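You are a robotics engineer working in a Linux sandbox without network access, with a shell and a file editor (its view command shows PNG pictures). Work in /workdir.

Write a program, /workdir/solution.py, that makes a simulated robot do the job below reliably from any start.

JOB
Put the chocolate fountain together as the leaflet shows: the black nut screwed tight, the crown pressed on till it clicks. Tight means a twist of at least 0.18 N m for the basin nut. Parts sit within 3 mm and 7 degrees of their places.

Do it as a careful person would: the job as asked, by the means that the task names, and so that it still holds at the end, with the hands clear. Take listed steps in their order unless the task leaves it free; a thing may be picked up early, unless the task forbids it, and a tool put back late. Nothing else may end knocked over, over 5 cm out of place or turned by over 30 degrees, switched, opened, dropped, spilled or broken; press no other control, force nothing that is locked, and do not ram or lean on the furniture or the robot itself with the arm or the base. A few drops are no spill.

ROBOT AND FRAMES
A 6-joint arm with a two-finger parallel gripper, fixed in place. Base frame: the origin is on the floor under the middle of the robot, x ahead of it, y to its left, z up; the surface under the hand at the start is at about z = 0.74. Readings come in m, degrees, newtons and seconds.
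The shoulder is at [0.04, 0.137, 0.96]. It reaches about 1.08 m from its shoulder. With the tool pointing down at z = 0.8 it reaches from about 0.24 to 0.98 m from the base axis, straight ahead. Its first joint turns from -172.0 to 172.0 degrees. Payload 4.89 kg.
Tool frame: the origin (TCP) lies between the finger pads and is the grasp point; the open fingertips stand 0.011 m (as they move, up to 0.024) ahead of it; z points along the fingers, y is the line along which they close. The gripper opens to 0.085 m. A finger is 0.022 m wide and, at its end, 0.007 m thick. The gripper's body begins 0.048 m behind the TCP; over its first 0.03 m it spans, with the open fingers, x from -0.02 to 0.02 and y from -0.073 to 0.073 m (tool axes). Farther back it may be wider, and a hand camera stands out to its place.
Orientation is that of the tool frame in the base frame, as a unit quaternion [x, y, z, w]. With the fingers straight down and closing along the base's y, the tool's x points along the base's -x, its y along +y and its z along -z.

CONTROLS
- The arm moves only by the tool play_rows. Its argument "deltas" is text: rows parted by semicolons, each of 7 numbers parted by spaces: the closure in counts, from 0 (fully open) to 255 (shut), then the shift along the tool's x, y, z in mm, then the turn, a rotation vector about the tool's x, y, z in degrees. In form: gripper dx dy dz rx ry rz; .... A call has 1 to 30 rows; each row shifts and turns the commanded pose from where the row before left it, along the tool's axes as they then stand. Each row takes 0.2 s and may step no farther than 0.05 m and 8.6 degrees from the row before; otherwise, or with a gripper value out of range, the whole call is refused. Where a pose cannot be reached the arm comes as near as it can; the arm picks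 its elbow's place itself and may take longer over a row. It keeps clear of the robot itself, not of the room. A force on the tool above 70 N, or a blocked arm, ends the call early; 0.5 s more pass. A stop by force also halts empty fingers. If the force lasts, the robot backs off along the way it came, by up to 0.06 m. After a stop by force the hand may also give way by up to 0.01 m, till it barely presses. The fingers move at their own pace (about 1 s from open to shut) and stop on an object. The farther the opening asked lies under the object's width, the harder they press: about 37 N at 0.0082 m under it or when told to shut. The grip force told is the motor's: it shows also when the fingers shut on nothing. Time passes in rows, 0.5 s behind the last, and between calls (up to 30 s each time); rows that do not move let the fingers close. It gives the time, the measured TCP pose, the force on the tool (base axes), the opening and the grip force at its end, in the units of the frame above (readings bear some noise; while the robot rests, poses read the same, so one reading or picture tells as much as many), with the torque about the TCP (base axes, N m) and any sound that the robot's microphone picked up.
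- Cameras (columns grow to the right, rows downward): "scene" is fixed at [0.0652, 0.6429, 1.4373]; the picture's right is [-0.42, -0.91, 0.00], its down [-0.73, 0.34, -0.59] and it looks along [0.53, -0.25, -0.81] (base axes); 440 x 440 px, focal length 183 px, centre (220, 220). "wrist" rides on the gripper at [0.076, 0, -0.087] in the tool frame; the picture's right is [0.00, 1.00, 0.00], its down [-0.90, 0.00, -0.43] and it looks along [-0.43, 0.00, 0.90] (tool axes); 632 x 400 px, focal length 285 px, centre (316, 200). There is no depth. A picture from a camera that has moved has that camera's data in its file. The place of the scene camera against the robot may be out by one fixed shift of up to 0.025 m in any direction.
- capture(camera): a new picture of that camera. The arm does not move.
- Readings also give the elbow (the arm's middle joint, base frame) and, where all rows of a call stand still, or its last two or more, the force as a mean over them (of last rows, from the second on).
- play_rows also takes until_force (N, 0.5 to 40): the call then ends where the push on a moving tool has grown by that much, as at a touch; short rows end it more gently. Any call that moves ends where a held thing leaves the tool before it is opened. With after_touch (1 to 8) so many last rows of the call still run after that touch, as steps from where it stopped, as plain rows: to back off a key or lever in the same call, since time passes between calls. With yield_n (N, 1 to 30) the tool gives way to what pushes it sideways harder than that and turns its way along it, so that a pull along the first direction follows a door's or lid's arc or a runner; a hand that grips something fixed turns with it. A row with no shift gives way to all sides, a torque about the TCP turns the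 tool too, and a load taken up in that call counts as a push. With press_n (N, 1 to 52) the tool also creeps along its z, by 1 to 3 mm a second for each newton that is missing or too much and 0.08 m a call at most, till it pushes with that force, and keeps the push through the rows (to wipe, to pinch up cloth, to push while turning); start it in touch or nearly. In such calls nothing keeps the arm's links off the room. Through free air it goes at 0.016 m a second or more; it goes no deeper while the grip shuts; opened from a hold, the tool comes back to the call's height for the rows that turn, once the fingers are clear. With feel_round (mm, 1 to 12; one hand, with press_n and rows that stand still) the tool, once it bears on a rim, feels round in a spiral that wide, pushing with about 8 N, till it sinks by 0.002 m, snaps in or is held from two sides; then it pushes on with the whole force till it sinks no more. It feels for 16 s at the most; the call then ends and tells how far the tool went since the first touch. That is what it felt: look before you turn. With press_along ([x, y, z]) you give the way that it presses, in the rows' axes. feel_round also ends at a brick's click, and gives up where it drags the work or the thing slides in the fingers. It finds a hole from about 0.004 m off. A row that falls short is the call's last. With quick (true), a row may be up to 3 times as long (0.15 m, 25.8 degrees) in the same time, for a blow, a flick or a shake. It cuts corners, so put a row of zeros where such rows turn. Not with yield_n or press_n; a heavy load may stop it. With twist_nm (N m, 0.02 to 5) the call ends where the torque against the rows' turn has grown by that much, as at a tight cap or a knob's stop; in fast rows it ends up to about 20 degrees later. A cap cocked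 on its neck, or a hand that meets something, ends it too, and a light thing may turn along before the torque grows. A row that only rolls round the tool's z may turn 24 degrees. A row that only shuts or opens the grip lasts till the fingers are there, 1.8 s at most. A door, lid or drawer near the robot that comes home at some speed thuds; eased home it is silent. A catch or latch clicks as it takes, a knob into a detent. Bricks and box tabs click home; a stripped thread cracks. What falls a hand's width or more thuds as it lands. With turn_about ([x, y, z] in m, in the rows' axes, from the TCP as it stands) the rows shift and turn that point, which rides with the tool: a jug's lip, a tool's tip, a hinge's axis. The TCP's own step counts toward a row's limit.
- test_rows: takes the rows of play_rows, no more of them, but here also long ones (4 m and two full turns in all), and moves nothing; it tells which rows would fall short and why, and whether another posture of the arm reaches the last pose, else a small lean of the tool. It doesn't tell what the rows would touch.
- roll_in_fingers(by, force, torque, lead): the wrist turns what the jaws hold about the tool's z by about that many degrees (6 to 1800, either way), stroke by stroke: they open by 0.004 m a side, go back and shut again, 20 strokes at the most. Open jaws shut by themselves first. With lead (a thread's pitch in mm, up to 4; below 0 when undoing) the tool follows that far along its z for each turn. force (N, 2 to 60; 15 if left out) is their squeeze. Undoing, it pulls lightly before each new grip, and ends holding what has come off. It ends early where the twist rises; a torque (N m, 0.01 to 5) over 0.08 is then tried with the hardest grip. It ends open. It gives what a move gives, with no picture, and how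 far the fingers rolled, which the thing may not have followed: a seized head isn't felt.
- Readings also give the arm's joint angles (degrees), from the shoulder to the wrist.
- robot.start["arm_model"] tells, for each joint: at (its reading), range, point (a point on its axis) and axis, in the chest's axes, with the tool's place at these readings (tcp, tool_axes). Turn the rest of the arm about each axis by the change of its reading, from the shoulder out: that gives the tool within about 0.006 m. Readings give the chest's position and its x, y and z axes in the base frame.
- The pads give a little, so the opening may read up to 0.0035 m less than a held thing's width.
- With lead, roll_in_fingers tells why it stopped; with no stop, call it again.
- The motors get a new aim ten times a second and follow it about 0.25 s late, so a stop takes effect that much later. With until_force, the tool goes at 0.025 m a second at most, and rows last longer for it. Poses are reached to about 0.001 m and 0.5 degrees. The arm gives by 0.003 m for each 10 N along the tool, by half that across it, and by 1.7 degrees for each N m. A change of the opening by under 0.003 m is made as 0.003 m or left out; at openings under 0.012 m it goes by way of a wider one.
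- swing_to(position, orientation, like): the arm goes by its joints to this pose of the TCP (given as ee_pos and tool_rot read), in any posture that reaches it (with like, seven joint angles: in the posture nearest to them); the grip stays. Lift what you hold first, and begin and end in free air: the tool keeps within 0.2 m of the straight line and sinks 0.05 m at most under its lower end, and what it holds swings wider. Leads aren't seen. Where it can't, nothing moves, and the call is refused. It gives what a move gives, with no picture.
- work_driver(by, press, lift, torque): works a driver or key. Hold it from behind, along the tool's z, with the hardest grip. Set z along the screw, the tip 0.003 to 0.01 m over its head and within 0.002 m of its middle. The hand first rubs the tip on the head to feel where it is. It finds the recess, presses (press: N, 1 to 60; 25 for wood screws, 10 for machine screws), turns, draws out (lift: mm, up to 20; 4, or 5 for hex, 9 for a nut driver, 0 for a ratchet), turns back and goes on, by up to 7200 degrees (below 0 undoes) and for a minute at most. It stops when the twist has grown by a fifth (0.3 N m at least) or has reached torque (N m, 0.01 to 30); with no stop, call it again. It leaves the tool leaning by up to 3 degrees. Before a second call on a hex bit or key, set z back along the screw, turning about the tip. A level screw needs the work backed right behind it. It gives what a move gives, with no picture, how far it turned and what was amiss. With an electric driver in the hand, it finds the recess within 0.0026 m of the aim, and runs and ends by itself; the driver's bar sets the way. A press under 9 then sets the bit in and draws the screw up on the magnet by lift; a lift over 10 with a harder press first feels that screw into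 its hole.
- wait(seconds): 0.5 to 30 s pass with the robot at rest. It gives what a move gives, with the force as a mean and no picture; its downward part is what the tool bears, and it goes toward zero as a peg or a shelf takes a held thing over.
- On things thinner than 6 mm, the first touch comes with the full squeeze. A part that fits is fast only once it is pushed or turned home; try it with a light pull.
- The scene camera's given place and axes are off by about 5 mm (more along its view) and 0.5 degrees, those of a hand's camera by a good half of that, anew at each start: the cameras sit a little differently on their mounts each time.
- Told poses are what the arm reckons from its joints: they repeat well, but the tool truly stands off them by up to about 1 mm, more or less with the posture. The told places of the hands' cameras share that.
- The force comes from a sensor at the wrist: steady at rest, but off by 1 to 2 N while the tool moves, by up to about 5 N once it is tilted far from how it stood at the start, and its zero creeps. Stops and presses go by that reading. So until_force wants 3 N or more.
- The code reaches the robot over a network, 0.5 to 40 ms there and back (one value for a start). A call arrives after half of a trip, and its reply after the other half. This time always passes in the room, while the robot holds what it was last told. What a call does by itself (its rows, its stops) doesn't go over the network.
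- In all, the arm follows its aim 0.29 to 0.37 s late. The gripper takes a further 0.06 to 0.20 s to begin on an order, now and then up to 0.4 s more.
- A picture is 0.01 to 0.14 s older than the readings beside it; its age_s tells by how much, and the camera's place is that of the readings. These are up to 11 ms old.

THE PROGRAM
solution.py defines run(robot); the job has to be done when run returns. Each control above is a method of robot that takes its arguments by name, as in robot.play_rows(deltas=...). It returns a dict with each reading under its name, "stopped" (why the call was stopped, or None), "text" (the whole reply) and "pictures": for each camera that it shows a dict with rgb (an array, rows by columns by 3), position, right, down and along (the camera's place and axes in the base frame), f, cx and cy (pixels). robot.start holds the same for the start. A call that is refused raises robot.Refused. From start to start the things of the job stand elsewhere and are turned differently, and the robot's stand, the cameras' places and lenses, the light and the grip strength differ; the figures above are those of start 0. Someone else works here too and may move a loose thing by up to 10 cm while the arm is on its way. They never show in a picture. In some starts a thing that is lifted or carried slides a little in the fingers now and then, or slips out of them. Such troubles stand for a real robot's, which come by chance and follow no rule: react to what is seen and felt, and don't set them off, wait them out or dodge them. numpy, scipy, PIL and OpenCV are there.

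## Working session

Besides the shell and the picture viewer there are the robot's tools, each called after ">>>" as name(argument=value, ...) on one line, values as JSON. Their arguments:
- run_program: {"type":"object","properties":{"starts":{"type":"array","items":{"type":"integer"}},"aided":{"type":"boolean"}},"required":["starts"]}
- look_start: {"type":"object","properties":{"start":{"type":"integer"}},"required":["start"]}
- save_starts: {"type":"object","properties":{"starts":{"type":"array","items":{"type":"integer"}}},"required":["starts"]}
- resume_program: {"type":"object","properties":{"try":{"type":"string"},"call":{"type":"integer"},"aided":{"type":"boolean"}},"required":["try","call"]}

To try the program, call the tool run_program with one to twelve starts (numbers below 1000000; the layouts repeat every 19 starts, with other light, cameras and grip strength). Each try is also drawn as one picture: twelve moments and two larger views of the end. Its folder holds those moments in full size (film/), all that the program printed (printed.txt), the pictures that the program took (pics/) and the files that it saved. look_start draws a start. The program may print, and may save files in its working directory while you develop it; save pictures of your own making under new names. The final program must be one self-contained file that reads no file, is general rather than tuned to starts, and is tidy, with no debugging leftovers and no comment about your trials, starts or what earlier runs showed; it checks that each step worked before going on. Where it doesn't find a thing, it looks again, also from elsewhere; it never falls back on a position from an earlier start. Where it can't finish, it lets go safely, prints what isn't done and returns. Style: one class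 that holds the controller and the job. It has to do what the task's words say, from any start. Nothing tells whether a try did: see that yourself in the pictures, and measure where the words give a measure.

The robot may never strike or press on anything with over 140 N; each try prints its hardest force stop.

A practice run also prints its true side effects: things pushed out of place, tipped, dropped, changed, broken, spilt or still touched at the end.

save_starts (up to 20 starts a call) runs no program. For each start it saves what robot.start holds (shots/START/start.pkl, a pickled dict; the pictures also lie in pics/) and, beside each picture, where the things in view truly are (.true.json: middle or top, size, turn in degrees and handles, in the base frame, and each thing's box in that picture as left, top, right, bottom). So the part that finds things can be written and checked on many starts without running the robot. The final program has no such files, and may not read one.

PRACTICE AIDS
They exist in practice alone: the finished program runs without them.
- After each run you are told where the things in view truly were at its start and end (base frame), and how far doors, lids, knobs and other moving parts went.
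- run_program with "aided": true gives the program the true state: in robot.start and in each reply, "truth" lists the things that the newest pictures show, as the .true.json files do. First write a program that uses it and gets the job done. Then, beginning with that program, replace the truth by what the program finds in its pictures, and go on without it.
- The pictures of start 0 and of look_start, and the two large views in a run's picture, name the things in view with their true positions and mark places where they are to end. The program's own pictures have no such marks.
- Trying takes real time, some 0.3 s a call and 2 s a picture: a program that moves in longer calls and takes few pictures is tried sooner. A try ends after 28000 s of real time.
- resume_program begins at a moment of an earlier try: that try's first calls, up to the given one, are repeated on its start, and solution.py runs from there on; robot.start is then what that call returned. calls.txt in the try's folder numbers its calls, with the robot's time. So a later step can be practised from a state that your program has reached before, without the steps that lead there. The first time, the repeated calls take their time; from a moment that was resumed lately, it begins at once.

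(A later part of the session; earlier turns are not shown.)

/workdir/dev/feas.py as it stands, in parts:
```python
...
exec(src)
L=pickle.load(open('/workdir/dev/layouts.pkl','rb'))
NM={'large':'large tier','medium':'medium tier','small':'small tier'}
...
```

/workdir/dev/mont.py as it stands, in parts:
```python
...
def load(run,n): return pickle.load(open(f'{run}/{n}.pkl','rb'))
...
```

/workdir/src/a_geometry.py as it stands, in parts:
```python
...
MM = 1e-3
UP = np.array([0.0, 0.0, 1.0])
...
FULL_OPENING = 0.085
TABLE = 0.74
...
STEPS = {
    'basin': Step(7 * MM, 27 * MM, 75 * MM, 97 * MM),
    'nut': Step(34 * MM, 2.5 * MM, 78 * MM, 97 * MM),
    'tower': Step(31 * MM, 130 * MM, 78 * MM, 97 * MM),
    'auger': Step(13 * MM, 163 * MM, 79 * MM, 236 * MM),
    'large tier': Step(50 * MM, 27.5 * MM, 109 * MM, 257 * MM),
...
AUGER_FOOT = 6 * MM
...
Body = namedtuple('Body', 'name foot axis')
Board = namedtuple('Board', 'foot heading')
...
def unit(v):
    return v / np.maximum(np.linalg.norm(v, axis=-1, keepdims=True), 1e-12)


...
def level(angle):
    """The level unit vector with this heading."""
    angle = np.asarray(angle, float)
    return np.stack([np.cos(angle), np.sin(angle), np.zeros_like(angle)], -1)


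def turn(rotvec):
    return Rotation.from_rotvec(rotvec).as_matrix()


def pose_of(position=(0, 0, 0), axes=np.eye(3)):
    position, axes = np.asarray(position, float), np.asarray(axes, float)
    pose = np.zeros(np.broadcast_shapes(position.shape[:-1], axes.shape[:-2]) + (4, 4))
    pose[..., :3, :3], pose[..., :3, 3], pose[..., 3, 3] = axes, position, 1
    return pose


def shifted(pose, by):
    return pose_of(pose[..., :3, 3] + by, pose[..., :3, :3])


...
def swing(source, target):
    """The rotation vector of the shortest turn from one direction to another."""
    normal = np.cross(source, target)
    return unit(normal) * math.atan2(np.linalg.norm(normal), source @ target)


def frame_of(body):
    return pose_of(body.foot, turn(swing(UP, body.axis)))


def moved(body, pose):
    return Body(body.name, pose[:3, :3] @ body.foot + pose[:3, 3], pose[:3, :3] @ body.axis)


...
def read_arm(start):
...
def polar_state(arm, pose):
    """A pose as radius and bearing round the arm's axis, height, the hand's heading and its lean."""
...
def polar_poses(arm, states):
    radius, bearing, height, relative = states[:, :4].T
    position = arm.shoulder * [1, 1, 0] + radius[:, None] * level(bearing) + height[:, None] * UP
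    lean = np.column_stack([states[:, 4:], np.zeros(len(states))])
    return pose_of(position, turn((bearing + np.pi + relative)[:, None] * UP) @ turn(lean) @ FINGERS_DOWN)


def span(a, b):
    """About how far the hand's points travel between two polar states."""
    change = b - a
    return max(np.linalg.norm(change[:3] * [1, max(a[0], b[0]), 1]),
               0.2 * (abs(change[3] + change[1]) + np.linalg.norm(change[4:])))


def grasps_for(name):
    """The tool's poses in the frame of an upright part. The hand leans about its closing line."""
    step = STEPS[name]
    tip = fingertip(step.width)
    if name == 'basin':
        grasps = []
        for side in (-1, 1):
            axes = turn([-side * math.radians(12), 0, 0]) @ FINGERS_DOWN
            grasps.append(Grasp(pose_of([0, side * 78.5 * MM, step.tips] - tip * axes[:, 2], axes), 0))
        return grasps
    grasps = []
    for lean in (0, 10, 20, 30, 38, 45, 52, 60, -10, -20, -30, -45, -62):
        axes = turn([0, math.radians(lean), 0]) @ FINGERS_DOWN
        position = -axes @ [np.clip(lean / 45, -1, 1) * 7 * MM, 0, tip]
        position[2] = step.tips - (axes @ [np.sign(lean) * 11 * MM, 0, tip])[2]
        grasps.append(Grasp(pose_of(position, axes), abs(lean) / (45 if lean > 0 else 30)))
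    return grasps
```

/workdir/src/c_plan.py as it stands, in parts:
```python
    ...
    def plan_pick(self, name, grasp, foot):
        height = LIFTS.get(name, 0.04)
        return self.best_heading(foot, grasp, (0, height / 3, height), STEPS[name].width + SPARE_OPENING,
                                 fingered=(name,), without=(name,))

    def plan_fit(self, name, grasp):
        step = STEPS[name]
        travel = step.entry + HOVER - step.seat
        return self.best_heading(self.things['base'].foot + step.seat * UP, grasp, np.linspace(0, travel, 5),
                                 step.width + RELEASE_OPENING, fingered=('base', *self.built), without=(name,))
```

```bash
cd /workdir/src; cat > c_head.py <<'E'


# ---------------------------------------------------------------- the job

LIFTS = {'auger': 0.075}
SPARE_OPENING, RELEASE_OPENING = 0.02, 0.014
HOVER = 0.015
TRAVEL_ROOM = 0.025


class FountainBuilder:
    def __init__(self, robot):
        self.robot = robot
        self.arm = read_arm(robot.start)
        self.table = TABLE
        self.things = {}
        self.boards = []
        self.built = []
        self.held = None
        self.closure = 0
        self.note(robot.start)

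    # ------------------------------------------------------------ moving

    def note(self, reply):
        self.reading = reply
        self.pose = pose_of(reply['ee_pos'], Rotation.from_quat(reply['tool_rot']).as_matrix())
        self.opening = min(reply['finger_gap'], FULL_OPENING)
        return reply

    def play(self, poses, **options):
        """Runs through the poses, a row for each, and tells why it was stopped, if it was."""
        rows = []
        for before, after in zip([self.pose, *poses], poses):
            step = np.linalg.inv(before) @ after
            numbers = [*step[:3, 3] / MM, *Rotation.from_matrix(step[:3, :3]).as_rotvec(degrees=True)]
            rows.append(f'{self.closure} ' + ' '.join(f'{number:.3f}' for number in numbers))
        for first in range(0, len(rows), 30):
            if self.note(self.robot.play_rows(deltas='; '.join(rows[first:first + 30]), **options))['stopped']:
                break
        if self.held and self.opening < 2 * MM:
            raise RuntimeError(f'the {self.held.name} slipped out of the fingers')
        return self.reading['stopped']

    def line(self, goal, pace=0.02, **options):
        shift = goal[:3, 3] - self.pose[:3, 3]
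        spin = Rotation.from_matrix(goal[:3, :3] @ self.pose[:3, :3].T).as_rotvec()
        count = int(max(np.linalg.norm(shift) / pace, np.linalg.norm(spin) / 0.1)) + 1
        part = np.arange(1, count + 1)[:, None] / count
        return self.play(pose_of(self.pose[:3, 3] + part * shift, turn(part * spin) @ self.pose[:3, :3]), **options)

    def set_fingers(self, opening):
        self.closure = int(round(255 * (1 - np.clip(opening / FULL_OPENING, 0, 1))))
        self.play([self.pose])

    def travel(self, goal):
        stopped = self.play(self.route(goal))
        if stopped:
            raise RuntimeError(f'stopped on the way: {stopped}')

    def route(self, goal):
        """Poses that lead to the goal with room to spare: straight if it can be, else over or round things."""
        start, end = polar_state(self.arm, self.pose), polar_state(self.arm, goal)
        chance = np.random.default_rng(0)
        ways = [[start, end]]
        for height in np.arange(0.85, 1.3, 0.04):
            for radius in (1.1, 0.9, 0.8, 0.7, 0.55):
                lifted = [np.r_[min(s[0], radius), s[1], max(s[2], height), s[3:]] for s in (start, end)]
                ways.append([start, *lifted, end])
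        for _ in range(300):
            vias = [start + (end - start) * chance.uniform(low, low + 0.4, 6) for low in (-0.1, 0.7)]
            for via, near in zip(vias, (start, end)):
                via[:4] += chance.normal([-0.03, 0, 0.08, 0], [0.08, 0.12, 0.08, 0.3])
                via[4:] = near[4:]
            ways.append([start, *vias, end])
        ways.sort(key=lambda way: sum(map(span, way, way[1:])))
        at_ends = self.room(np.array([self.pose, goal]), self.opening, self.held)
        for wanted in (TRAVEL_ROOM, TRAVEL_ROOM / 3):
            for way in ways:
                states = np.concatenate([np.linspace(a, b, 2 * int(span(a, b) / 0.028 + 1) + 1)[1:]
                                         for a, b in zip(way, way[1:]) if span(a, b) > 1e-6] or [[end, end]])
                poses = polar_poses(self.arm, states)
                away = [np.linalg.norm(poses[:, :3, 3] - pose[:3, 3], axis=1) for pose in (self.pose, goal)]
                needed = np.minimum.reduce([np.full(len(poses), wanted)]
                                           + [max(room, -0.01) - 3 * MM + 0.15 * d for room, d in zip(at_ends, away)])
                if all((self.room(poses[first::4], self.opening, self.held) > needed[first::4]).all()
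                       for first in (0, 2, 1, 3) if first < len(poses)):
                    return poses[1::2]
        raise RuntimeError('no free way for the arm')
E
cat > ../dev/job_truth.py <<'E'

    def choose_grasp(self, name):
        best = None
        for grasp in grasps_for(name):
            merit, room, pose = self.plan_pick(name, grasp.pose, self.things[name].foot)
            if room <= 0: continue
            other, room, _ = self.plan_fit(name, grasp.pose)
            total = min(merit, other) + 0.3 * max(merit, other) - grasp.cost
            if room > 0 and (best is None or total > best[0]): best = total, pose
        return best[1]

    def log(self, tag):
        l = self.reading
        extra={k:v for k,v in l.items() if k not in ('stopped','text','clock','ee_pos','tool_rot','force','ft_torque','finger_gap','gripper_force','joint angles','elbow',"joints allow a turn about the tool's z of",'chest position','chest axes','truth','pictures')}
        foot = '' if not self.held else ((moved(self.held,self.pose).foot-self.things['base'].foot)*1e3).round(1)
        print(tag, 't', l['clock'], foot, 'F', l['force'], 'T', l['ft_torque'], 'gap', l['finger_gap'], l['stopped'] or '', extra or '', file=LOG, flush=True)

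    def take(self, reply):
        for t in reply.get('truth') or []:
            if t['name'] in SHORT: self.T[SHORT[t['name']]] = t

    def look(self, tag, name, scene=False):
        r = self.robot.capture(camera='wrist'); self.take(r)
        if scene: self.take(self.robot.capture(camera='scene'))
        self.count += 1
        pickle.dump(dict(pic=r['pictures']['wrist'], truth=r['truth'], T=self.T, pose=self.pose, opening=self.opening, held=self.held and tuple(self.held), built=self.built, name=name), open(f'{self.count:02d}_{name.split()[0]}_{tag}.pkl', 'wb'))
        self.absorb()
        t = self.T.get(name)
        if t: print('   TRUE', tag, name, ((np.array(t['centre'])-self.things['base'].foot)[:2]*1e3).round(1), 'tilt', t['tilt'], t['foot_top_z'], file=LOG, flush=True)

    def absorb(self):
        self.boards = []
        for k, t in self.T.items():
            x, y, _ = t['centre']; a = math.radians(t['yaw'])
            if 'leaf' in k: self.boards.append(Board(np.array([x, y, .74]) - 0.0965 * level(a + np.pi / 2), a))
            elif k not in self.built and not (self.held and self.held.name == k):
                foot = np.array([x, y, .74 + (AUGER_FOOT if k == 'auger' else 0)]) + (0.003 * level(a + np.pi / 2) if k == 'base' else 0)
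                if k in self.things and np.linalg.norm(foot - self.things[k].foot) > 0.01: print('MOVED', k, foot - self.things[k].foot, file=LOG)
                self.things[k] = Body(k, foot, UP)

    def job(self, index):
        self.count = 0; self.T = {}
        for k, (x, y, a) in LAYOUTS[index].items(): self.T[{'large':'large tier','medium':'medium tier','small':'small tier'}.get(k,k)] = dict(centre=[x+(.003*math.sin(math.radians(a)) if k=='base' else 0), y-(.003*math.cos(math.radians(a)) if k=='base' else 0), 0], yaw=a, tilt=0, foot_top_z=0)
        self.absorb()
        for name, step in STEPS.items():
            print('==', name, file=LOG)
            for _ in range(3):
                before = self.things[name].foot
                pose = self.choose_grasp(name)
                self.set_fingers(step.width + SPARE_OPENING)
                self.travel(shifted(pose, LIFTS.get(name, 0.04) * UP))
                self.look('above', name)
                if np.linalg.norm(self.things[name].foot - before) < 0.005: break
            pose = shifted(pose, self.things[name].foot - before)
            self.line(shifted(pose, 0.015 * UP)); self.line(pose, 0.005, until_force=6); self.log('at grasp %.0f'%np.degrees(np.arcsin(-pose[2,0])))
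            self.set_fingers(0); self.play([self.pose] * 2); self.log('shut')
            body = self.things.pop(name); self.held = moved(body, np.linalg.inv(pose))
            self.look('shut', name)
            self.line(shifted(pose, LIFTS.get(name, 0.04) * UP), 0.01); self.log('lifted')
            grasp = np.linalg.inv(frame_of(self.held))
            for _ in range(3):
                before = self.things['base'].foot
                _, room, seat = self.plan_fit(name, grasp)
                hover = shifted(seat, (step.entry + HOVER - step.seat) * UP)
                lean = np.degrees(np.arcsin(-hover[2, 0]))
                aside = shifted(hover, 0.01 * UP + (0.11 * hover[:3, 1] if lean > 25 else -0.08 * unit(hover[:3, 0] * [1, 1, 0])))
                self.travel(aside); self.look('aside', name)
                self.travel(hover); self.line(hover); self.look('hover', name, scene=True)
                if np.linalg.norm(self.things['base'].foot - before) < 0.005: break
            t = self.T[name]
            if name != 'basin':
                err = np.r_[(self.things['base'].foot - t['centre'])[:2], 0]; print('   correction', (err * 1e3).round(1), file=LOG)
                if np.linalg.norm(err) > 0.0012: seat = shifted(seat, err + (self.pose - hover)[:3, 3] * [1, 1, 0])
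            stop = self.line(shifted(seat, (step.entry - step.seat + 0.003) * UP), 0.005, until_force=5); self.log('entry')
            if not stop and step.entry - step.seat > 0.05: stop = self.line(shifted(seat, 0.026 * UP), 0.005, until_force=5); self.log('near')
            if not stop: stop = self.line(shifted(seat, -0.004 * UP), 0.003, until_force=5); self.log('touch')
            self.look('touch', name, scene=True)
            down = [float(v) for v in -self.pose[2, :3]]
            if name == 'crown':
                self.play([self.pose] * 10, press_n=32, press_along=down); self.log('pressed'); print(self.reading['text'], file=LOG)
                self.look('pressed', name, scene=True)
            elif name != 'nut' and self.pose[2, 3] - seat[2, 3] > 0.003:
                self.play([self.pose] * 10, press_n=8, press_along=down, feel_round=3); self.log('felt'); print(self.reading['text'], file=LOG)
                self.look('felt', name, scene=True)
            self.held = None; self.built.append(name)
            self.set_fingers(step.width + RELEASE_OPENING)
            self.line(shifted(self.pose, (step.entry + HOVER - step.seat) * UP)); self.log('clear')
            self.look('done', name, scene=True)
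            if name == 'nut':
                _, room, seat = self.plan_fit(name, grasps_for(name)[0].pose)
                self.travel(shifted(seat, 0.04 * UP)); self.look('over', name); self.line(shifted(seat, 0.02 * UP)); self.line(shifted(seat, 0.006 * UP), 0.004, until_force=5)
                for _ in range(4):
                    self.note(self.robot.roll_in_fingers(by=720, lead=2, torque=0.24)); self.log('rolled')
                    if self.reading['stopped']: break
                self.set_fingers(step.width + RELEASE_OPENING); self.line(shifted(self.pose, 0.04 * UP)); self.look('tight', name, scene=True)
        print('done')

import pickle
LOG=open('log.txt','w')
SHORT={'fountain base':'base','fountain basin':'basin','large fountain tier':'large tier','medium fountain tier':'medium tier','small fountain tier':'small tier','basin nut':'nut','fountain tower':'tower','fountain crown':'crown','white auger':'auger','auger stand':'stand','fountain leaflet':'leaflet','box leaflet':'leaflet2'}
def run(robot):
    seen={SHORT[t['name']]:t['centre'] for t in robot.start['truth'] if t['name'] in SHORT}
    index=min(LAYOUTS,key=lambda i:sum(math.dist(seen[k][:2],LAYOUTS[i][k][:2]) for k in seen if k in LAYOUTS[i]))
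    b=FountainBuilder(robot)
    try: b.job(index)
    except RuntimeError as e:
        print('FAILED',e); b.log('FAILED '+str(e)); n=b.held.name if b.held else 'base'; b.robot.wait(seconds=2); b.look('failed',n,scene=True)
E
cd /workdir; python3 - <<'E'
import pickle
L=pickle.load(open('dev/layouts.pkl','rb'))
L={k:{n:tuple(round(float(x),4) for x in v) for n,v in d.items()} for k,d in L.items()}
open('dev/layouts_literal.py','w').write('LAYOUTS='+repr(L)+'\n')
E
cat src/a_geometry.py src/c_head.py src/c_plan.py dev/job_truth.py dev/layouts_literal.py > solution.py; python3 -c "import solution"; rm -f log.txt
```

```text
(no output)
```

>>> run_program(starts=[0,1,13], aided=true)

```text
start 0: the program ran to its end; ended at 188 s after 71 calls; force stops 0; side effects: fount tower is still touched; picture: runs/012_start0/film.png
truly, at the start (base frame, m): fountain base middle [0.492, 0.537, 0.788], turned -12.0 degrees; fountain basin middle [0.223, 0.529, 0.761], turned -45.0 degrees; fountain tower middle [0.386, 0.692, 0.819], turned 11.0 degrees; white auger middle [0.809, 0.721, 0.835], turned -95.0 degrees; large fountain tier middle [0.766, 0.495, 0.761], turned 36.0 degrees; medium fountain tier middle [0.689, 0.673, 0.758], turned -81.0 degrees; small fountain tier middle [0.542, 0.691, 0.756], turned 176.0 degrees; basin nut middle [0.813, 0.632, 0.746], turned -145.0 degrees; fountain crown middle [0.182, 0.787, 0.756], turned -41.0 degrees
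truly, at the end (base frame, m): fountain base middle [0.492, 0.537, 0.788], turned -16.0 degrees; fountain basin middle [0.493, 0.539, 0.836], turned -68.0 degrees; fountain tower middle [0.385, 0.693, 0.86], turned 11.0 degrees; white auger middle [0.809, 0.721, 0.835], turned -95.0 degrees; medium fountain tier middle [0.689, 0.673, 0.758], turned -81.0 degrees; small fountain tier middle [0.542, 0.691, 0.756], turned 176.0 degrees; basin nut middle [0.492, 0.54, 0.824], turned 165.0 degrees; fountain crown middle [0.182, 0.787, 0.756], turned -41.0 degrees; fountain leaflet middle [0.564, 0.876, 0.873], turned 2.0 degrees
truly, parts that move: pink box lid flap turns from 90 (shut) to 0 (open) degrees: 0 at the start, 0 to 0 on the way, 0 at the end; pink box left lid wing turns from 90 (shut) to 0 (open) degrees: 0 at the start, 0 to 0 on the way, 0 at the end; pink box lid turns from 90 (shut) to 0 (open) degrees: 0 at the start, 0 to 0 on the way, 0 at the end; pink box right lid wing turns from 90 (shut) to 0 (open) degrees: 0 at the start, 0 to 0 on the way, 0 at the end; pink box left back ear turns from 90 (shut) to 0 (open) degrees: 0 at the start, 0 to 0 on the way, 0 at the end; pink box back wall turns from 90 (shut) to 0 (open) degrees: -0 at the start, -0 to -0 on the way, -0 at the end
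FAILED no free way for the arm

start 1: the program ran to its end; ended at 188 s after 71 calls; force stops 0; side effects: fount tower is still touched; picture: runs/012_start1/film.png
truly, at the start (base frame, m): fountain base middle [0.755, -0.069, 0.788], turned -123.0 degrees; fountain basin middle [0.676, 0.134, 0.761], turned 128.0 degrees; fountain tower middle [0.828, 0.218, 0.819], turned -139.0 degrees; white auger middle [1.13, -0.069, 0.835], turned -136.0 degrees; large fountain tier middle [0.866, -0.229, 0.761], turned 15.0 degrees; medium fountain tier middle [0.95, -0.023, 0.758], turned -144.0 degrees; small fountain tier middle [0.794, 0.355, 0.756], turned -144.0 degrees; basin nut middle [1.057, -0.129, 0.746], turned -168.0 degrees; fountain crown middle [0.827, 0.062, 0.756], turned -14.0 degrees; pink box lid flap middle [0.389, 0.233, 0.741], turned to 0.0 degrees (shut 90.0, open 0.0); pink box left lid wing middle [0.387, 0.372, 0.741], turned to 0.0 degrees (shut 90.0, open 0.0); pink box lid middle [0.316, 0.306, 0.741], turned to 0.0 degrees (shut 90.0, open 0.0); pink box right lid wing middle [0.25, 0.235, 0.741], turned to 0.0 degrees (shut 90.0, open 0.0); pink box back wall middle [0.241, 0.381, 0.741], turned to -0.0 degrees (shut 90.0, open 0.0); pink box left back ear middle [0.316, 0.457, 0.741], turned to 0.0 degrees (shut 90.0, open 0.0); pink box right back ear middle [0.165, 0.306, 0.741], turned to 0.0 degrees (shut 90.0, open 0.0)
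truly, at the end (base frame, m): fountain base middle [0.755, -0.069, 0.788], turned -130.0 degrees; fountain basin middle [0.757, -0.071, 0.836], turned 118.0 degrees; fountain tower middle [0.828, 0.219, 0.859], turned -139.0 degrees; white auger middle [1.13, -0.069, 0.835], turned -136.0 degrees; large fountain tier middle [0.866, -0.229, 0.761], turned 15.0 degrees; medium fountain tier middle [0.95, -0.023, 0.758], turned -144.0 degrees; small fountain tier middle [0.794, 0.355, 0.756], turned -144.0 degrees; basin nut middle [0.757, -0.071, 0.824], turned 96.0 degrees; fountain crown middle [0.827, 0.062, 0.756], turned -14.0 degrees; fountain leaflet middle [1.088, 0.219, 0.873], turned -44.0 degrees; auger stand middle [1.13, -0.069, 0.773], turned -46.0 degrees
truly, parts that move: pink box lid flap turns from 90 (shut) to 0 (open) degrees: 0 at the start, 0 to 0 on the way, 0 at the end; pink box left lid wing turns from 90 (shut) to 0 (open) degrees: 0 at the start, 0 to 0 on the way, 0 at the end; pink box lid turns from 90 (shut) to 0 (open) degrees: 0 at the start, 0 to 0 on the way, 0 at the end; pink box right lid wing turns from 90 (shut) to 0 (open) degrees: 0 at the start, 0 to 0 on the way, 0 at the end; pink box back wall turns from 90 (shut) to 0 (open) degrees: -0 at the start, -0 to -0 on the way, -0 at the end; pink box left back ear turns from 90 (shut) to 0 (open) degrees: 0 at the start, 0 to 0 on the way, 0 at the end; pink box right back ear turns from 90 (shut) to 0 (open) degrees: 0 at the start, 0 to 0 on the way, 0 at the end
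FAILED no free way for the arm

start 13: the program ran to its end; ended at 52 s after 40 calls; force stops 0; side effects: fount nut is still touched; picture: runs/012_start13/film.png
truly, at the start (base frame, m): fountain base middle [0.313, 0.567, 0.788], turned -6.0 degrees; fountain basin middle [0.138, 0.367, 0.761], turned 83.0 degrees; fountain tower middle [0.028, 0.619, 0.819], turned 117.0 degrees; white auger middle [0.57, 0.674, 0.835], turned -108.0 degrees; large fountain tier middle [0.519, 0.469, 0.761], turned -158.0 degrees; medium fountain tier middle [0.413, 0.716, 0.758], turned 1.0 degrees; small fountain tier middle [0.255, 0.721, 0.756], turned -78.0 degrees; basin nut middle [0.284, 0.423, 0.746], turned 121.0 degrees; fountain crown middle [0.001, 0.788, 0.756], turned 101.0 degrees
truly, at the end (base frame, m): fountain base middle [0.313, 0.567, 0.788], turned -6.0 degrees; fountain basin middle [0.162, 0.49, 0.761], turned 72.0 degrees; fountain tower middle [0.028, 0.619, 0.819], turned 117.0 degrees; white auger middle [0.57, 0.674, 0.835], turned -108.0 degrees; large fountain tier middle [0.519, 0.469, 0.761], turned -158.0 degrees; medium fountain tier middle [0.413, 0.716, 0.758], turned 1.0 degrees; small fountain tier middle [0.255, 0.721, 0.756], turned -78.0 degrees; basin nut middle [0.234, 0.57, 0.81], turned -103.0 degrees; fountain crown middle [0.001, 0.788, 0.756], turned 101.0 degrees; fountain leaflet middle [0.353, 0.885, 0.873], turned -2.0 degrees; auger stand middle [0.57, 0.674, 0.773], turned -18.0 degrees; pink box lid flap middle [-0.14, 0.39, 0.741], turned to 0.0 degrees (shut 90.0, open 0.0)
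truly, parts that move: pink box lid turns from 90 (shut) to 0 (open) degrees: 0 at the start, 0 to 0 on the way, 0 at the end; pink box left lid wing turns from 90 (shut) to 0 (open) degrees: 0 at the start, 0 to 0 on the way, 0 at the end; pink box back wall turns from 90 (shut) to 0 (open) degrees: -0 at the start, -0 to -0 on the way, -0 at the end; pink box left back ear turns from 90 (shut) to 0 (open) degrees: 0 at the start, 0 to 0 on the way, 0 at the end; pink box lid flap turns from 90 (shut) to 0 (open) degrees: 0 at the start, 0 to 0 on the way, 0 at the end
FAILED no free way for the arm
```

```bash
cd /workdir; cat runs/012_start0/log.txt; echo; cat runs/012_start13/log.txt
```

```text
== basin
   TRUE above basin [-269.6  -10.9] tilt 0 [0.74, 0.783]
at grasp -0 t 8.4  F [0.4, 0.1, 0.5] T [-0.02, 0.04, 0.03] gap 0.0272  
shut t 11.0  F [0.7, 0.1, 0.8] T [-0.13, -0.03, 0.03] gap 0.0068  {'mean force': [0.54, 0.07, 0.52]}
   TRUE shut basin [-270.6   -9.9] tilt 3 [0.74, 0.79]
lifted t 12.7 [-269.6  -11.2   40.5] F [0.6, -0.2, -2.0] T [-0.06, -0.03, 0.01] gap 0.0068  
   TRUE aside basin [69.4 40.1] tilt 3 [0.861, 0.913]
   TRUE hover basin [-0.6  1.1] tilt 3 [0.851, 0.903]
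entry t 20.5 [ 1.000e-01 -2.000e-01  1.002e+02] F [0.4, 0.4, -1.1] T [-0.19, -0.04, 0.04] gap 0.0068  
touch t 22.1 [ 0.5 -1.3 91.1] F [0.4, 0.2, -1.5] T [-0.2, -0.06, 0.02] gap 0.0068 stopped in row 6: the force on the tool changed by as much as was asked; the commanded pose now lies on the row's line, as far along as the tool got {'stopped in row 6': "the force on the tool changed by as much as was asked; the commanded pose now lies on the row's line, as far along as the tool got"}
   TRUE touch basin [-0.6  0.1] tilt 3 [0.83, 0.884]
felt t 40.7 [-0.1 -3.3 76.1] F [0.1, 4.8, 6.9] T [0.17, 0.14, 0.06] gap 0.0068  {'mean force': [0.74, -0.87, 6.04], 'the tool went since the first touch': [-0.0005, -0.0055, -0.0026]}
clock: 40.7
ee_pos: [0.5344, 0.4609, 0.862]
tool_rot: [-0.245, 0.96, 0.129, -0.037]
force: [0.1, 4.8, 6.9]
mean force: [0.74, -0.87, 6.04]
ft_torque: [0.17, 0.14, 0.06]
finger_gap: 0.0068
gripper_force: 37.2
joint angles: [26.8, 30.7, 0.0, 95.0, 124.6, 74.6, -2.0]
elbow: [0.251, 0.1041, 1.325]
joints allow a turn about the tool's z of: [170.0, -170.0]
the tool went since the first touch: [-0.0005, -0.0055, -0.0026]
chest position: [-0.0002, 0.0001, 0.9599]
chest axes: [[1.0, 0.0, 0.0001], [0.0, 1.0, 0.0], [-0.0001, 0.0, 1.0]]
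   TRUE felt basin [ 1.4 -2.9] tilt 8 [0.81, 0.877]
clear t 43.9  F [0.4, -0.2, 0.0] T [0.03, 0.05, 0.0] gap 0.0212  
   TRUE done basin [ 0.4 -0.9] tilt 0 [0.815, 0.858]
== nut
   TRUE above nut [320.4  92.1] tilt 0 [0.74, 0.753]
at grasp 20 t 52.0  F [0.1, 0.0, 0.8] T [-0.02, 0.02, 0.01] gap 0.054  
shut t 54.4  F [0.4, 0.1, 0.2] T [0.0, 0.06, 0.02] gap 0.0331  {'mean force': [0.41, 0.21, 0.54]}
   TRUE shut nut [320.4  92.1] tilt 0 [0.74, 0.753]
lifted t 55.9 [320.3  92.4  39.8] F [0.5, 0.0, -0.3] T [0.02, 0.05, 0.0] gap 0.0331  
   TRUE aside nut [63.4 48.1] tilt 1 [0.862, 0.875]
   TRUE hover nut [0.4 0.1] tilt 0 [0.851, 0.864]
   correction [-0.4 -0.1  0. ]
entry t 63.2 [-0.3  0.2 99.6] F [-0.3, 0.2, 0.4] T [-0.04, -0.02, -0.01] gap 0.0331  
touch t 65.3 [ 0.1  0.2 84.5] F [0.1, 0.5, 1.0] T [-0.03, -0.04, -0.03] gap 0.0331 stopped in row 8: the force on the tool changed by as much as was asked; the commanded pose now lies on the row's line, as far along as the tool got {'stopped in row 8': "the force on the tool changed by as much as was asked; the commanded pose now lies on the row's line, as far along as the tool got"}
   TRUE touch nut [-0.6  0.1] tilt 0 [0.824, 0.837]
clear t 67.7  F [-0.2, 0.0, -0.2] T [0.02, -0.04, -0.03] gap 0.048  
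   TRUE done nut [-0.6  0.1] tilt 0 [0.824, 0.837]
   TRUE over nut [-0.6  0.1] tilt 0 [0.824, 0.837]
rolled t 126.8  F [-0.2, -0.4, 0.0] T [0.06, -0.04, -0.01] gap 0.0501  {'mean force': [-0.18, -0.25, -0.07], 'fingers rolled': 720.0, 'strokes': 6}
rolled t 167.4  F [-0.5, -0.4, 0.3] T [0.07, -0.06, 0.0] gap 0.0488 the twist at the wrist rose to the torque asked for {'mean force': [-0.28, -0.53, 0.36], 'fingers rolled': 350.0, 'strokes': 5}
   TRUE tight nut [-0.8  0.1] tilt 0 [0.818, 0.831]
== tower
   TRUE above tower [-106.8  152.1] tilt 0 [0.74, 0.898]
at grasp -0 t 177.5  F [0.0, -0.1, 0.8] T [0.03, 0.0, 0.01] gap 0.052  
shut t 180.1  F [-0.2, -0.1, 0.8] T [0.06, 0.0, 0.01] gap 0.0304  {'mean force': [-0.12, -0.05, 0.78]}
   TRUE shut tower [-106.8  152.1] tilt 0 [0.74, 0.898]
lifted t 181.8 [-107.1  152.8   40.5] F [-0.2, -0.4, -1.8] T [0.06, -0.03, -0.01] gap 0.0304  
FAILED no free way for the arm t 181.8 [-107.1  152.8   40.5] F [-0.2, -0.4, -1.8] T [0.06, -0.03, -0.01] gap 0.0304  
   TRUE failed tower [-107.8  153.1] tilt 1 [0.781, 0.939]

== basin
   TRUE above basin [-175.3 -203. ] tilt 0 [0.74, 0.783]
at grasp -0 t 7.9  F [0.1, 0.9, 0.4] T [-0.13, 0.07, -0.02] gap 0.0274  
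shut t 10.5  F [0.5, 1.0, -0.9] T [-0.06, 0.24, -0.03] gap 0.0046  {'mean force': [0.56, 0.84, -0.83]}
   TRUE shut basin [-179.3 -208. ] tilt 3 [0.738, 0.791]
lifted t 12.3 [-175.5 -202.5   39.8] F [0.6, 1.6, -3.0] T [-0.15, 0.22, -0.06] gap 0.0046  
   TRUE aside basin [28.7 67. ] tilt 3 [0.862, 0.917]
   TRUE hover basin [-2.3 -6. ] tilt 3 [0.851, 0.904]
entry t 20.2 [ 0.3 -0.2 99.8] F [0.5, 0.7, -1.9] T [-0.03, 0.25, -0.02] gap 0.0046  
touch t 21.9 [-0.1  0.3 92.4] F [-0.1, 1.7, -1.7] T [-0.24, 0.08, -0.03] gap 0.0042 stopped in row 6: the force on the tool changed by as much as was asked; the commanded pose now lies on the row's line, as far along as the tool got {'stopped in row 6': "the force on the tool changed by as much as was asked; the commanded pose now lies on the row's line, as far along as the tool got"}
   TRUE touch basin [-2.3 -6. ] tilt 4 [0.83, 0.888]
felt t 27.1 [ 3.1 -1.1 89.6] F [-0.9, 0.8, 2.0] T [-0.16, -0.06, -0.06] gap 0.0046 stopped in row 10: it sank and bears again, or is held from two sides; the commanded pose is now the measured one {'mean force': [-2.2, 1.64, 3.0], 'the tool went since the first touch': [-0.0023, 0.0014, -0.0149], 'stopped in row 10': 'it sank and bears again, or is held from two sides; the commanded pose is now the measured one'}
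clock: 27.1
ee_pos: [0.2331, 0.6041, 0.8671]
tool_rot: [-0.545, 0.819, -0.152, 0.098]
force: [-0.9, 0.8, 2.0]
mean force: [-2.2, 1.64, 3.0]
ft_torque: [-0.16, -0.06, -0.06]
finger_gap: 0.0046
gripper_force: 30.0
joint angles: [69.6, 30.4, 0.0, 95.8, 125.0, 110.9, 2.6]
elbow: [0.1281, 0.2039, 1.327]
joints allow a turn about the tool's z of: [170.0, -170.0]
the tool went since the first touch: [-0.0023, 0.0014, -0.0149]
chest position: [-0.0, -0.0, 0.96]
chest axes: [[1.0, 0.0, 0.0], [0.0, 1.0, 0.0], [0.0, 0.0, 1.0]]
stopped in row 10: it sank and bears again, or is held from two sides; the commanded pose is now the measured one
   TRUE felt basin [-3.3 -5. ] tilt 17 [0.809, 0.916]
clear t 29.6  F [0.4, 1.1, -1.6] T [-0.19, 0.1, -0.09] gap 0.0213  
   TRUE done basin [-20.3 -13. ] tilt 21 [0.805, 0.913]
== nut
   TRUE above nut [ -29.3 -147. ] tilt 0 [0.74, 0.753]
at grasp -0 t 37.8  F [0.9, 0.6, -0.9] T [-0.11, 0.16, 0.02] gap 0.054 stopped in row 4: the force on the tool changed by as much as was asked; the commanded pose now lies on the row's line, as far along as the tool got {'stopped in row 4': "the force on the tool changed by as much as was asked; the commanded pose now lies on the row's line, as far along as the tool got"}
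shut t 40.5  F [-0.1, 1.2, -0.3] T [-0.2, 0.03, 0.0] gap 0.0334  {'mean force': [0.05, 1.14, -0.33]}
   TRUE shut nut [ -29.3 -147. ] tilt 0 [0.74, 0.753]
lifted t 42.1 [ -29.3 -146.9   40.2] F [-0.4, 0.7, -0.2] T [-0.09, -0.02, -0.03] gap 0.0334  
   TRUE aside nut [-79.3   0. ] tilt 0 [0.803, 0.816]
FAILED no free way for the arm t 46.3 [-80.   -0.5  70.8] F [-0.4, 0.5, 0.2] T [-0.12, 0.07, 0.0] gap 0.0331  
   TRUE failed nut [-79.3   0. ] tilt 0 [0.803, 0.816]
```

```bash
cd /workdir; python3 - <<'E'
s=open('src/a_geometry.py').read()
s=s.replace('''    return pose_of(body.foot, turn(swing(UP, body.axis)))
''','''    side = unit(np.cross(np.eye(3)[np.argmin(np.abs(body.axis))], body.axis))
    return pose_of(body.foot, np.column_stack([side, np.cross(body.axis, side), body.axis]))
''').replace("-side * math.radians(12)","-side * math.radians(20)")
open('src/a_geometry.py','w').write(s)
s=open('dev/job_truth.py').read()
s=s.replace("if name != 'basin':\n","if True:\n").replace("elif name != 'nut' and","elif name not in ('nut','basin') and")
open('dev/job_truth.py','w').write(s)
E
cat src/a_geometry.py src/c_head.py src/c_plan.py dev/job_truth.py dev/layouts_literal.py > solution.py; python3 -c "import solution"; rm -f log.txt
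```

```text
(no output)
```

>>> run_program(starts=[0,1,13,5], aided=true)

```text
start 0: the program ran to its end; ended at 40 s after 35 calls; force stops 0; side effects: none; picture: runs/013_start0/film.png
truly, at the start (base frame, m): fountain base middle [0.492, 0.537, 0.788], turned -12.0 degrees; fountain basin middle [0.223, 0.529, 0.761], turned -45.0 degrees; fountain tower middle [0.386, 0.692, 0.819], turned 11.0 degrees; white auger middle [0.809, 0.721, 0.835], turned -95.0 degrees; large fountain tier middle [0.766, 0.495, 0.761], turned 36.0 degrees; medium fountain tier middle [0.689, 0.673, 0.758], turned -81.0 degrees; small fountain tier middle [0.542, 0.691, 0.756], turned 176.0 degrees; basin nut middle [0.813, 0.632, 0.746], turned -145.0 degrees; fountain crown middle [0.182, 0.787, 0.756], turned -41.0 degrees
truly, at the end (base frame, m): fountain base middle [0.492, 0.537, 0.788], turned -12.0 degrees; fountain basin middle [0.492, 0.54, 0.836], turned -54.0 degrees; fountain tower middle [0.386, 0.692, 0.819], turned 11.0 degrees; white auger middle [0.809, 0.721, 0.835], turned -95.0 degrees; large fountain tier middle [0.766, 0.495, 0.761], turned 36.0 degrees; medium fountain tier middle [0.689, 0.673, 0.758], turned -81.0 degrees; small fountain tier middle [0.542, 0.691, 0.756], turned 176.0 degrees; basin nut middle [0.867, 0.574, 0.746], turned -142.0 degrees; fountain crown middle [0.182, 0.787, 0.756], turned -41.0 degrees; auger stand middle [0.809, 0.721, 0.773], turned -5.0 degrees; fountain leaflet middle [0.564, 0.876, 0.873], turned 2.0 degrees
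truly, parts that move: pink box lid flap turns from 90 (shut) to 0 (open) degrees: 0 at the start, 0 to 0 on the way, 0 at the end; pink box left lid wing turns from 90 (shut) to 0 (open) degrees: 0 at the start, 0 to 0 on the way, 0 at the end; pink box lid turns from 90 (shut) to 0 (open) degrees: 0 at the start, 0 to 0 on the way, 0 at the end; pink box right lid wing turns from 90 (shut) to 0 (open) degrees: 0 at the start, 0 to 0 on the way, 0 at the end; pink box left back ear turns from 90 (shut) to 0 (open) degrees: 0 at the start, 0 to 0 on the way, 0 at the end; pink box back wall turns from 90 (shut) to 0 (open) degrees: -0 at the start, -0 to -0 on the way, -0 at the end
FAILED the nut slipped out of the fingers

start 1: the program ran to its end; ended at 338 s after 207 calls; force stops 0; side effects: none; picture: runs/013_start1/film.png
truly, at the start (base frame, m): fountain base middle [0.755, -0.069, 0.788], turned -123.0 degrees; fountain basin middle [0.676, 0.134, 0.761], turned 128.0 degrees; fountain tower middle [0.828, 0.218, 0.819], turned -139.0 degrees; white auger middle [1.13, -0.069, 0.835], turned -136.0 degrees; large fountain tier middle [0.866, -0.229, 0.761], turned 15.0 degrees; medium fountain tier middle [0.95, -0.023, 0.758], turned -144.0 degrees; small fountain tier middle [0.794, 0.355, 0.756], turned -144.0 degrees; basin nut middle [1.057, -0.129, 0.746], turned -168.0 degrees; fountain crown middle [0.827, 0.062, 0.756], turned -14.0 degrees; pink box lid flap middle [0.389, 0.233, 0.741], turned to 0.0 degrees (shut 90.0, open 0.0); pink box left lid wing middle [0.387, 0.372, 0.741], turned to 0.0 degrees (shut 90.0, open 0.0); pink box lid middle [0.316, 0.306, 0.741], turned to 0.0 degrees (shut 90.0, open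 0.0); pink box right lid wing middle [0.25, 0.235, 0.741], turned to 0.0 degrees (shut 90.0, open 0.0); pink box back wall middle [0.241, 0.381, 0.741], turned to -0.0 degrees (shut 90.0, open 0.0); pink box left back ear middle [0.316, 0.457, 0.741], turned to 0.0 degrees (shut 90.0, open 0.0); pink box right back ear middle [0.165, 0.306, 0.741], turned to 0.0 degrees (shut 90.0, open 0.0)
truly, at the end (base frame, m): fountain base middle [0.754, -0.069, 0.788], turned -129.0 degrees; fountain basin middle [0.756, -0.071, 0.836], turned 109.0 degrees; fountain tower middle [0.757, -0.07, 0.897], turned -161.0 degrees; white auger middle [0.756, -0.071, 0.908], turned -151.0 degrees; large fountain tier middle [0.757, -0.07, 0.869], turned -14.0 degrees; medium fountain tier middle [0.757, -0.07, 0.907], turned -76.0 degrees; small fountain tier middle [0.757, -0.07, 0.943], turned 180.0 degrees; fountain crown middle [0.757, -0.07, 0.982], turned 46.0 degrees; auger stand middle [1.13, -0.069, 0.773], turned -46.0 degrees
truly, parts that move: pink box lid flap turns from 90 (shut) to 0 (open) degrees: 0 at the start, 0 to 0 on the way, 0 at the end; pink box left lid wing turns from 90 (shut) to 0 (open) degrees: 0 at the start, 0 to 0 on the way, 0 at the end; pink box lid turns from 90 (shut) to 0 (open) degrees: 0 at the start, 0 to 0 on the way, 0 at the end; pink box right lid wing turns from 90 (shut) to 0 (open) degrees: 0 at the start, 0 to 0 on the way, 0 at the end; pink box back wall turns from 90 (shut) to 0 (open) degrees: -0 at the start, -0 to -0 on the way, -0 at the end; pink box left back ear turns from 90 (shut) to 0 (open) degrees: 0 at the start, 0 to 0 on the way, 0 at the end; pink box right back ear turns from 90 (shut) to 0 (open) degrees: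 0 at the start, 0 to 0 on the way, 0 at the end
done

start 13: the program ran to its end; ended at 270 s after 139 calls; force stops 0; side effects: none; picture: runs/013_start13/film.png
truly, at the start (base frame, m): fountain base middle [0.313, 0.567, 0.788], turned -6.0 degrees; fountain basin middle [0.138, 0.367, 0.761], turned 83.0 degrees; fountain tower middle [0.028, 0.619, 0.819], turned 117.0 degrees; white auger middle [0.57, 0.674, 0.835], turned -108.0 degrees; large fountain tier middle [0.519, 0.469, 0.761], turned -158.0 degrees; medium fountain tier middle [0.413, 0.716, 0.758], turned 1.0 degrees; small fountain tier middle [0.255, 0.721, 0.756], turned -78.0 degrees; basin nut middle [0.284, 0.423, 0.746], turned 121.0 degrees; fountain crown middle [0.001, 0.788, 0.756], turned 101.0 degrees
truly, at the end (base frame, m): fountain base middle [0.312, 0.566, 0.788], turned -9.0 degrees; fountain basin middle [0.313, 0.57, 0.836], turned 82.0 degrees; fountain tower middle [0.313, 0.569, 0.897], turned 90.0 degrees; white auger middle [0.313, 0.569, 0.908], turned -101.0 degrees; large fountain tier middle [0.313, 0.569, 0.869], turned -143.0 degrees; medium fountain tier middle [0.413, 0.718, 0.758], turned 1.0 degrees; small fountain tier middle [0.255, 0.721, 0.756], turned -78.0 degrees; fountain crown middle [0.001, 0.788, 0.756], turned 101.0 degrees; auger stand middle [0.57, 0.674, 0.773], turned -18.0 degrees; fountain leaflet middle [0.353, 0.885, 0.873], turned -2.0 degrees
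truly, parts that move: pink box lid turns from 90 (shut) to 0 (open) degrees: 0 at the start, 0 to 0 on the way, 0 at the end; pink box left lid wing turns from 90 (shut) to 0 (open) degrees: 0 at the start, 0 to 0 on the way, 0 at the end; pink box back wall turns from 90 (shut) to 0 (open) degrees: -0 at the start, -0 to -0 on the way, -0 at the end; pink box left back ear turns from 90 (shut) to 0 (open) degrees: 0 at the start, 0 to 0 on the way, 0 at the end; pink box lid flap turns from 90 (shut) to 0 (open) degrees: 0 at the start, 0 to 0 on the way, 0 at the end; pink box right lid wing turns from 90 (shut) to 0 (open) degrees: 0 at the start, 0 to 0 on the way, 0 at the end
FAILED no free way for the arm

start 5: the program ran to its end; ended at 341 s after 204 calls; force stops 0; side effects: none; picture: runs/013_start5/film.png
truly, at the start (base frame, m): fountain base middle [0.383, 0.553, 0.788], turned 1.0 degrees; fountain basin middle [0.134, 0.558, 0.761], turned -120.0 degrees; fountain tower middle [0.052, 0.796, 0.819], turned -43.0 degrees; white auger middle [0.592, 0.679, 0.835], turned -70.0 degrees; large fountain tier middle [0.576, 0.471, 0.761], turned -4.0 degrees; medium fountain tier middle [0.473, 0.708, 0.758], turned -86.0 degrees; small fountain tier middle [0.326, 0.717, 0.756], turned -96.0 degrees; basin nut middle [0.686, 0.726, 0.746], turned -64.0 degrees; fountain crown middle [0.14, 0.728, 0.756], turned -86.0 degrees; pink box left lid wing middle [-0.189, 0.487, 0.741], turned to 0.0 degrees (shut 90.0, open 0.0); pink box lid middle [-0.192, 0.39, 0.741], turned to 0.0 degrees (shut 90.0, open 0.0); pink box lid flap middle [-0.09, 0.39, 0.741], turned to 0.0 degrees (shut 90.0, open 0.0); pink box left back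 ear middle [-0.3, 0.497, 0.741], turned to 0.0 degrees (shut 90.0, open 0.0); pink box back wall middle [-0.299, 0.39, 0.741], turned to -0.0 degrees (shut 90.0, open 0.0); pink box right lid wing middle [-0.189, 0.293, 0.741], turned to 0.0 degrees (shut 90.0, open 0.0); pink box right back ear middle [-0.3, 0.283, 0.741], turned to 0.0 degrees (shut 90.0, open 0.0)
truly, at the end (base frame, m): fountain basin middle [0.383, 0.556, 0.836], turned -148.0 degrees; fountain tower middle [0.384, 0.556, 0.897], turned -85.0 degrees; white auger middle [0.383, 0.556, 0.908], turned -70.0 degrees; large fountain tier middle [0.384, 0.556, 0.869], turned 0.0 degrees; medium fountain tier middle [0.384, 0.556, 0.907], turned -55.0 degrees; small fountain tier middle [0.384, 0.556, 0.942], turned -145.0 degrees; fountain crown middle [0.384, 0.556, 0.982], turned -120.0 degrees; auger stand middle [0.592, 0.679, 0.773], turned 20.0 degrees; fountain leaflet middle [0.443, 0.885, 0.873], turned -2.0 degrees
truly, parts that move: pink box left lid wing turns from 90 (shut) to 0 (open) degrees: 0 at the start, 0 to 0 on the way, 0 at the end; pink box lid turns from 90 (shut) to 0 (open) degrees: 0 at the start, 0 to 0 on the way, 0 at the end; pink box lid flap turns from 90 (shut) to 0 (open) degrees: 0 at the start, 0 to 0 on the way, 0 at the end; pink box left back ear turns from 90 (shut) to 0 (open) degrees: 0 at the start, 0 to 0 on the way, 0 at the end; pink box back wall turns from 90 (shut) to 0 (open) degrees: -0 at the start, -0 to -0 on the way, -0 at the end; pink box right lid wing turns from 90 (shut) to 0 (open) degrees: 0 at the start, 0 to 0 on the way, 0 at the end; pink box right back ear turns from 90 (shut) to 0 (open) degrees: 0 at the start, 0 to 0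 on the way, 0 at the end
done
```

```bash
cd /workdir; cat > dev/short.sh <<'E'
sed -e "s/ {'stopped in row.*//; s/: the force on the tool changed by as much.*/ FORCE/" -e '/^\(clock\|ee_pos\|tool_rot\|force\|mean force\|ft_torque\|finger_gap\|gripper_force\|joint\|elbow\|chest\)/d' "$@"
E
bash dev/short.sh runs/013_start0/log.txt
```

```text
== basin
   TRUE above basin [-269.6  -10.9] tilt 0 [0.74, 0.783]
at grasp -0 t 8.4  F [0.8, 0.2, 1.0] T [-0.04, 0.07, 0.06] gap 0.0272  
shut t 11.0  F [0.6, -0.2, 0.8] T [-0.1, -0.07, 0.03] gap 0.0052  {'mean force': [0.72, -0.02, 0.86]}
   TRUE shut basin [-274.6  -15.9] tilt 10 [0.738, 0.812]
lifted t 12.7 [-269.7  -10.8   40.8] F [0.6, 0.3, -1.5] T [-0.15, -0.05, 0.03] gap 0.0052  
   TRUE aside basin [67.4 26.1] tilt 11 [0.859, 0.938]
   TRUE hover basin [-6.6 -2.9] tilt 11 [0.848, 0.927]
   correction [6.6 2.9 0. ]
entry t 20.8 [ 7.4  2.5 99.9] F [0.6, 0.1, -1.1] T [-0.17, -0.01, 0.04] gap 0.0044  
touch t 23.1 [ 6.2  1.8 83.1] F [0.7, 0.3, 0.7] T [0.01, 0.11, 0.05] gap 0.004 stopped in row 9 FORCE
   TRUE touch basin [ 0.4 -1.9] tilt 13 [0.818, 0.904]
clear t 25.6  F [0.8, -0.4, 0.7] T [0.03, 0.1, 0.02] gap 0.0208  
   TRUE done basin [-0.6  0.1] tilt 0 [0.815, 0.858]
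== nut
   TRUE above nut [320.4  92.1] tilt 0 [0.74, 0.753]
at grasp 20 t 33.6  F [0.6, 0.2, 0.8] T [-0.05, 0.08, 0.04] gap 0.054  
shut t 36.2  F [0.4, 0.0, 0.9] T [-0.02, 0.06, 0.03] gap 0.0  {'mean force': [0.42, 0.22, 0.82]}
   TRUE shut nut [374.4  34.1] tilt 0 [0.74, 0.753]
FAILED the nut slipped out of the fingers t 37.7 [320.6  91.7  40. ] F [0.4, 0.5, 0.3] T [-0.07, 0.06, -0.01] gap 0.0  
   TRUE failed nut [374.4  34.1] tilt 0 [0.74, 0.753]
```

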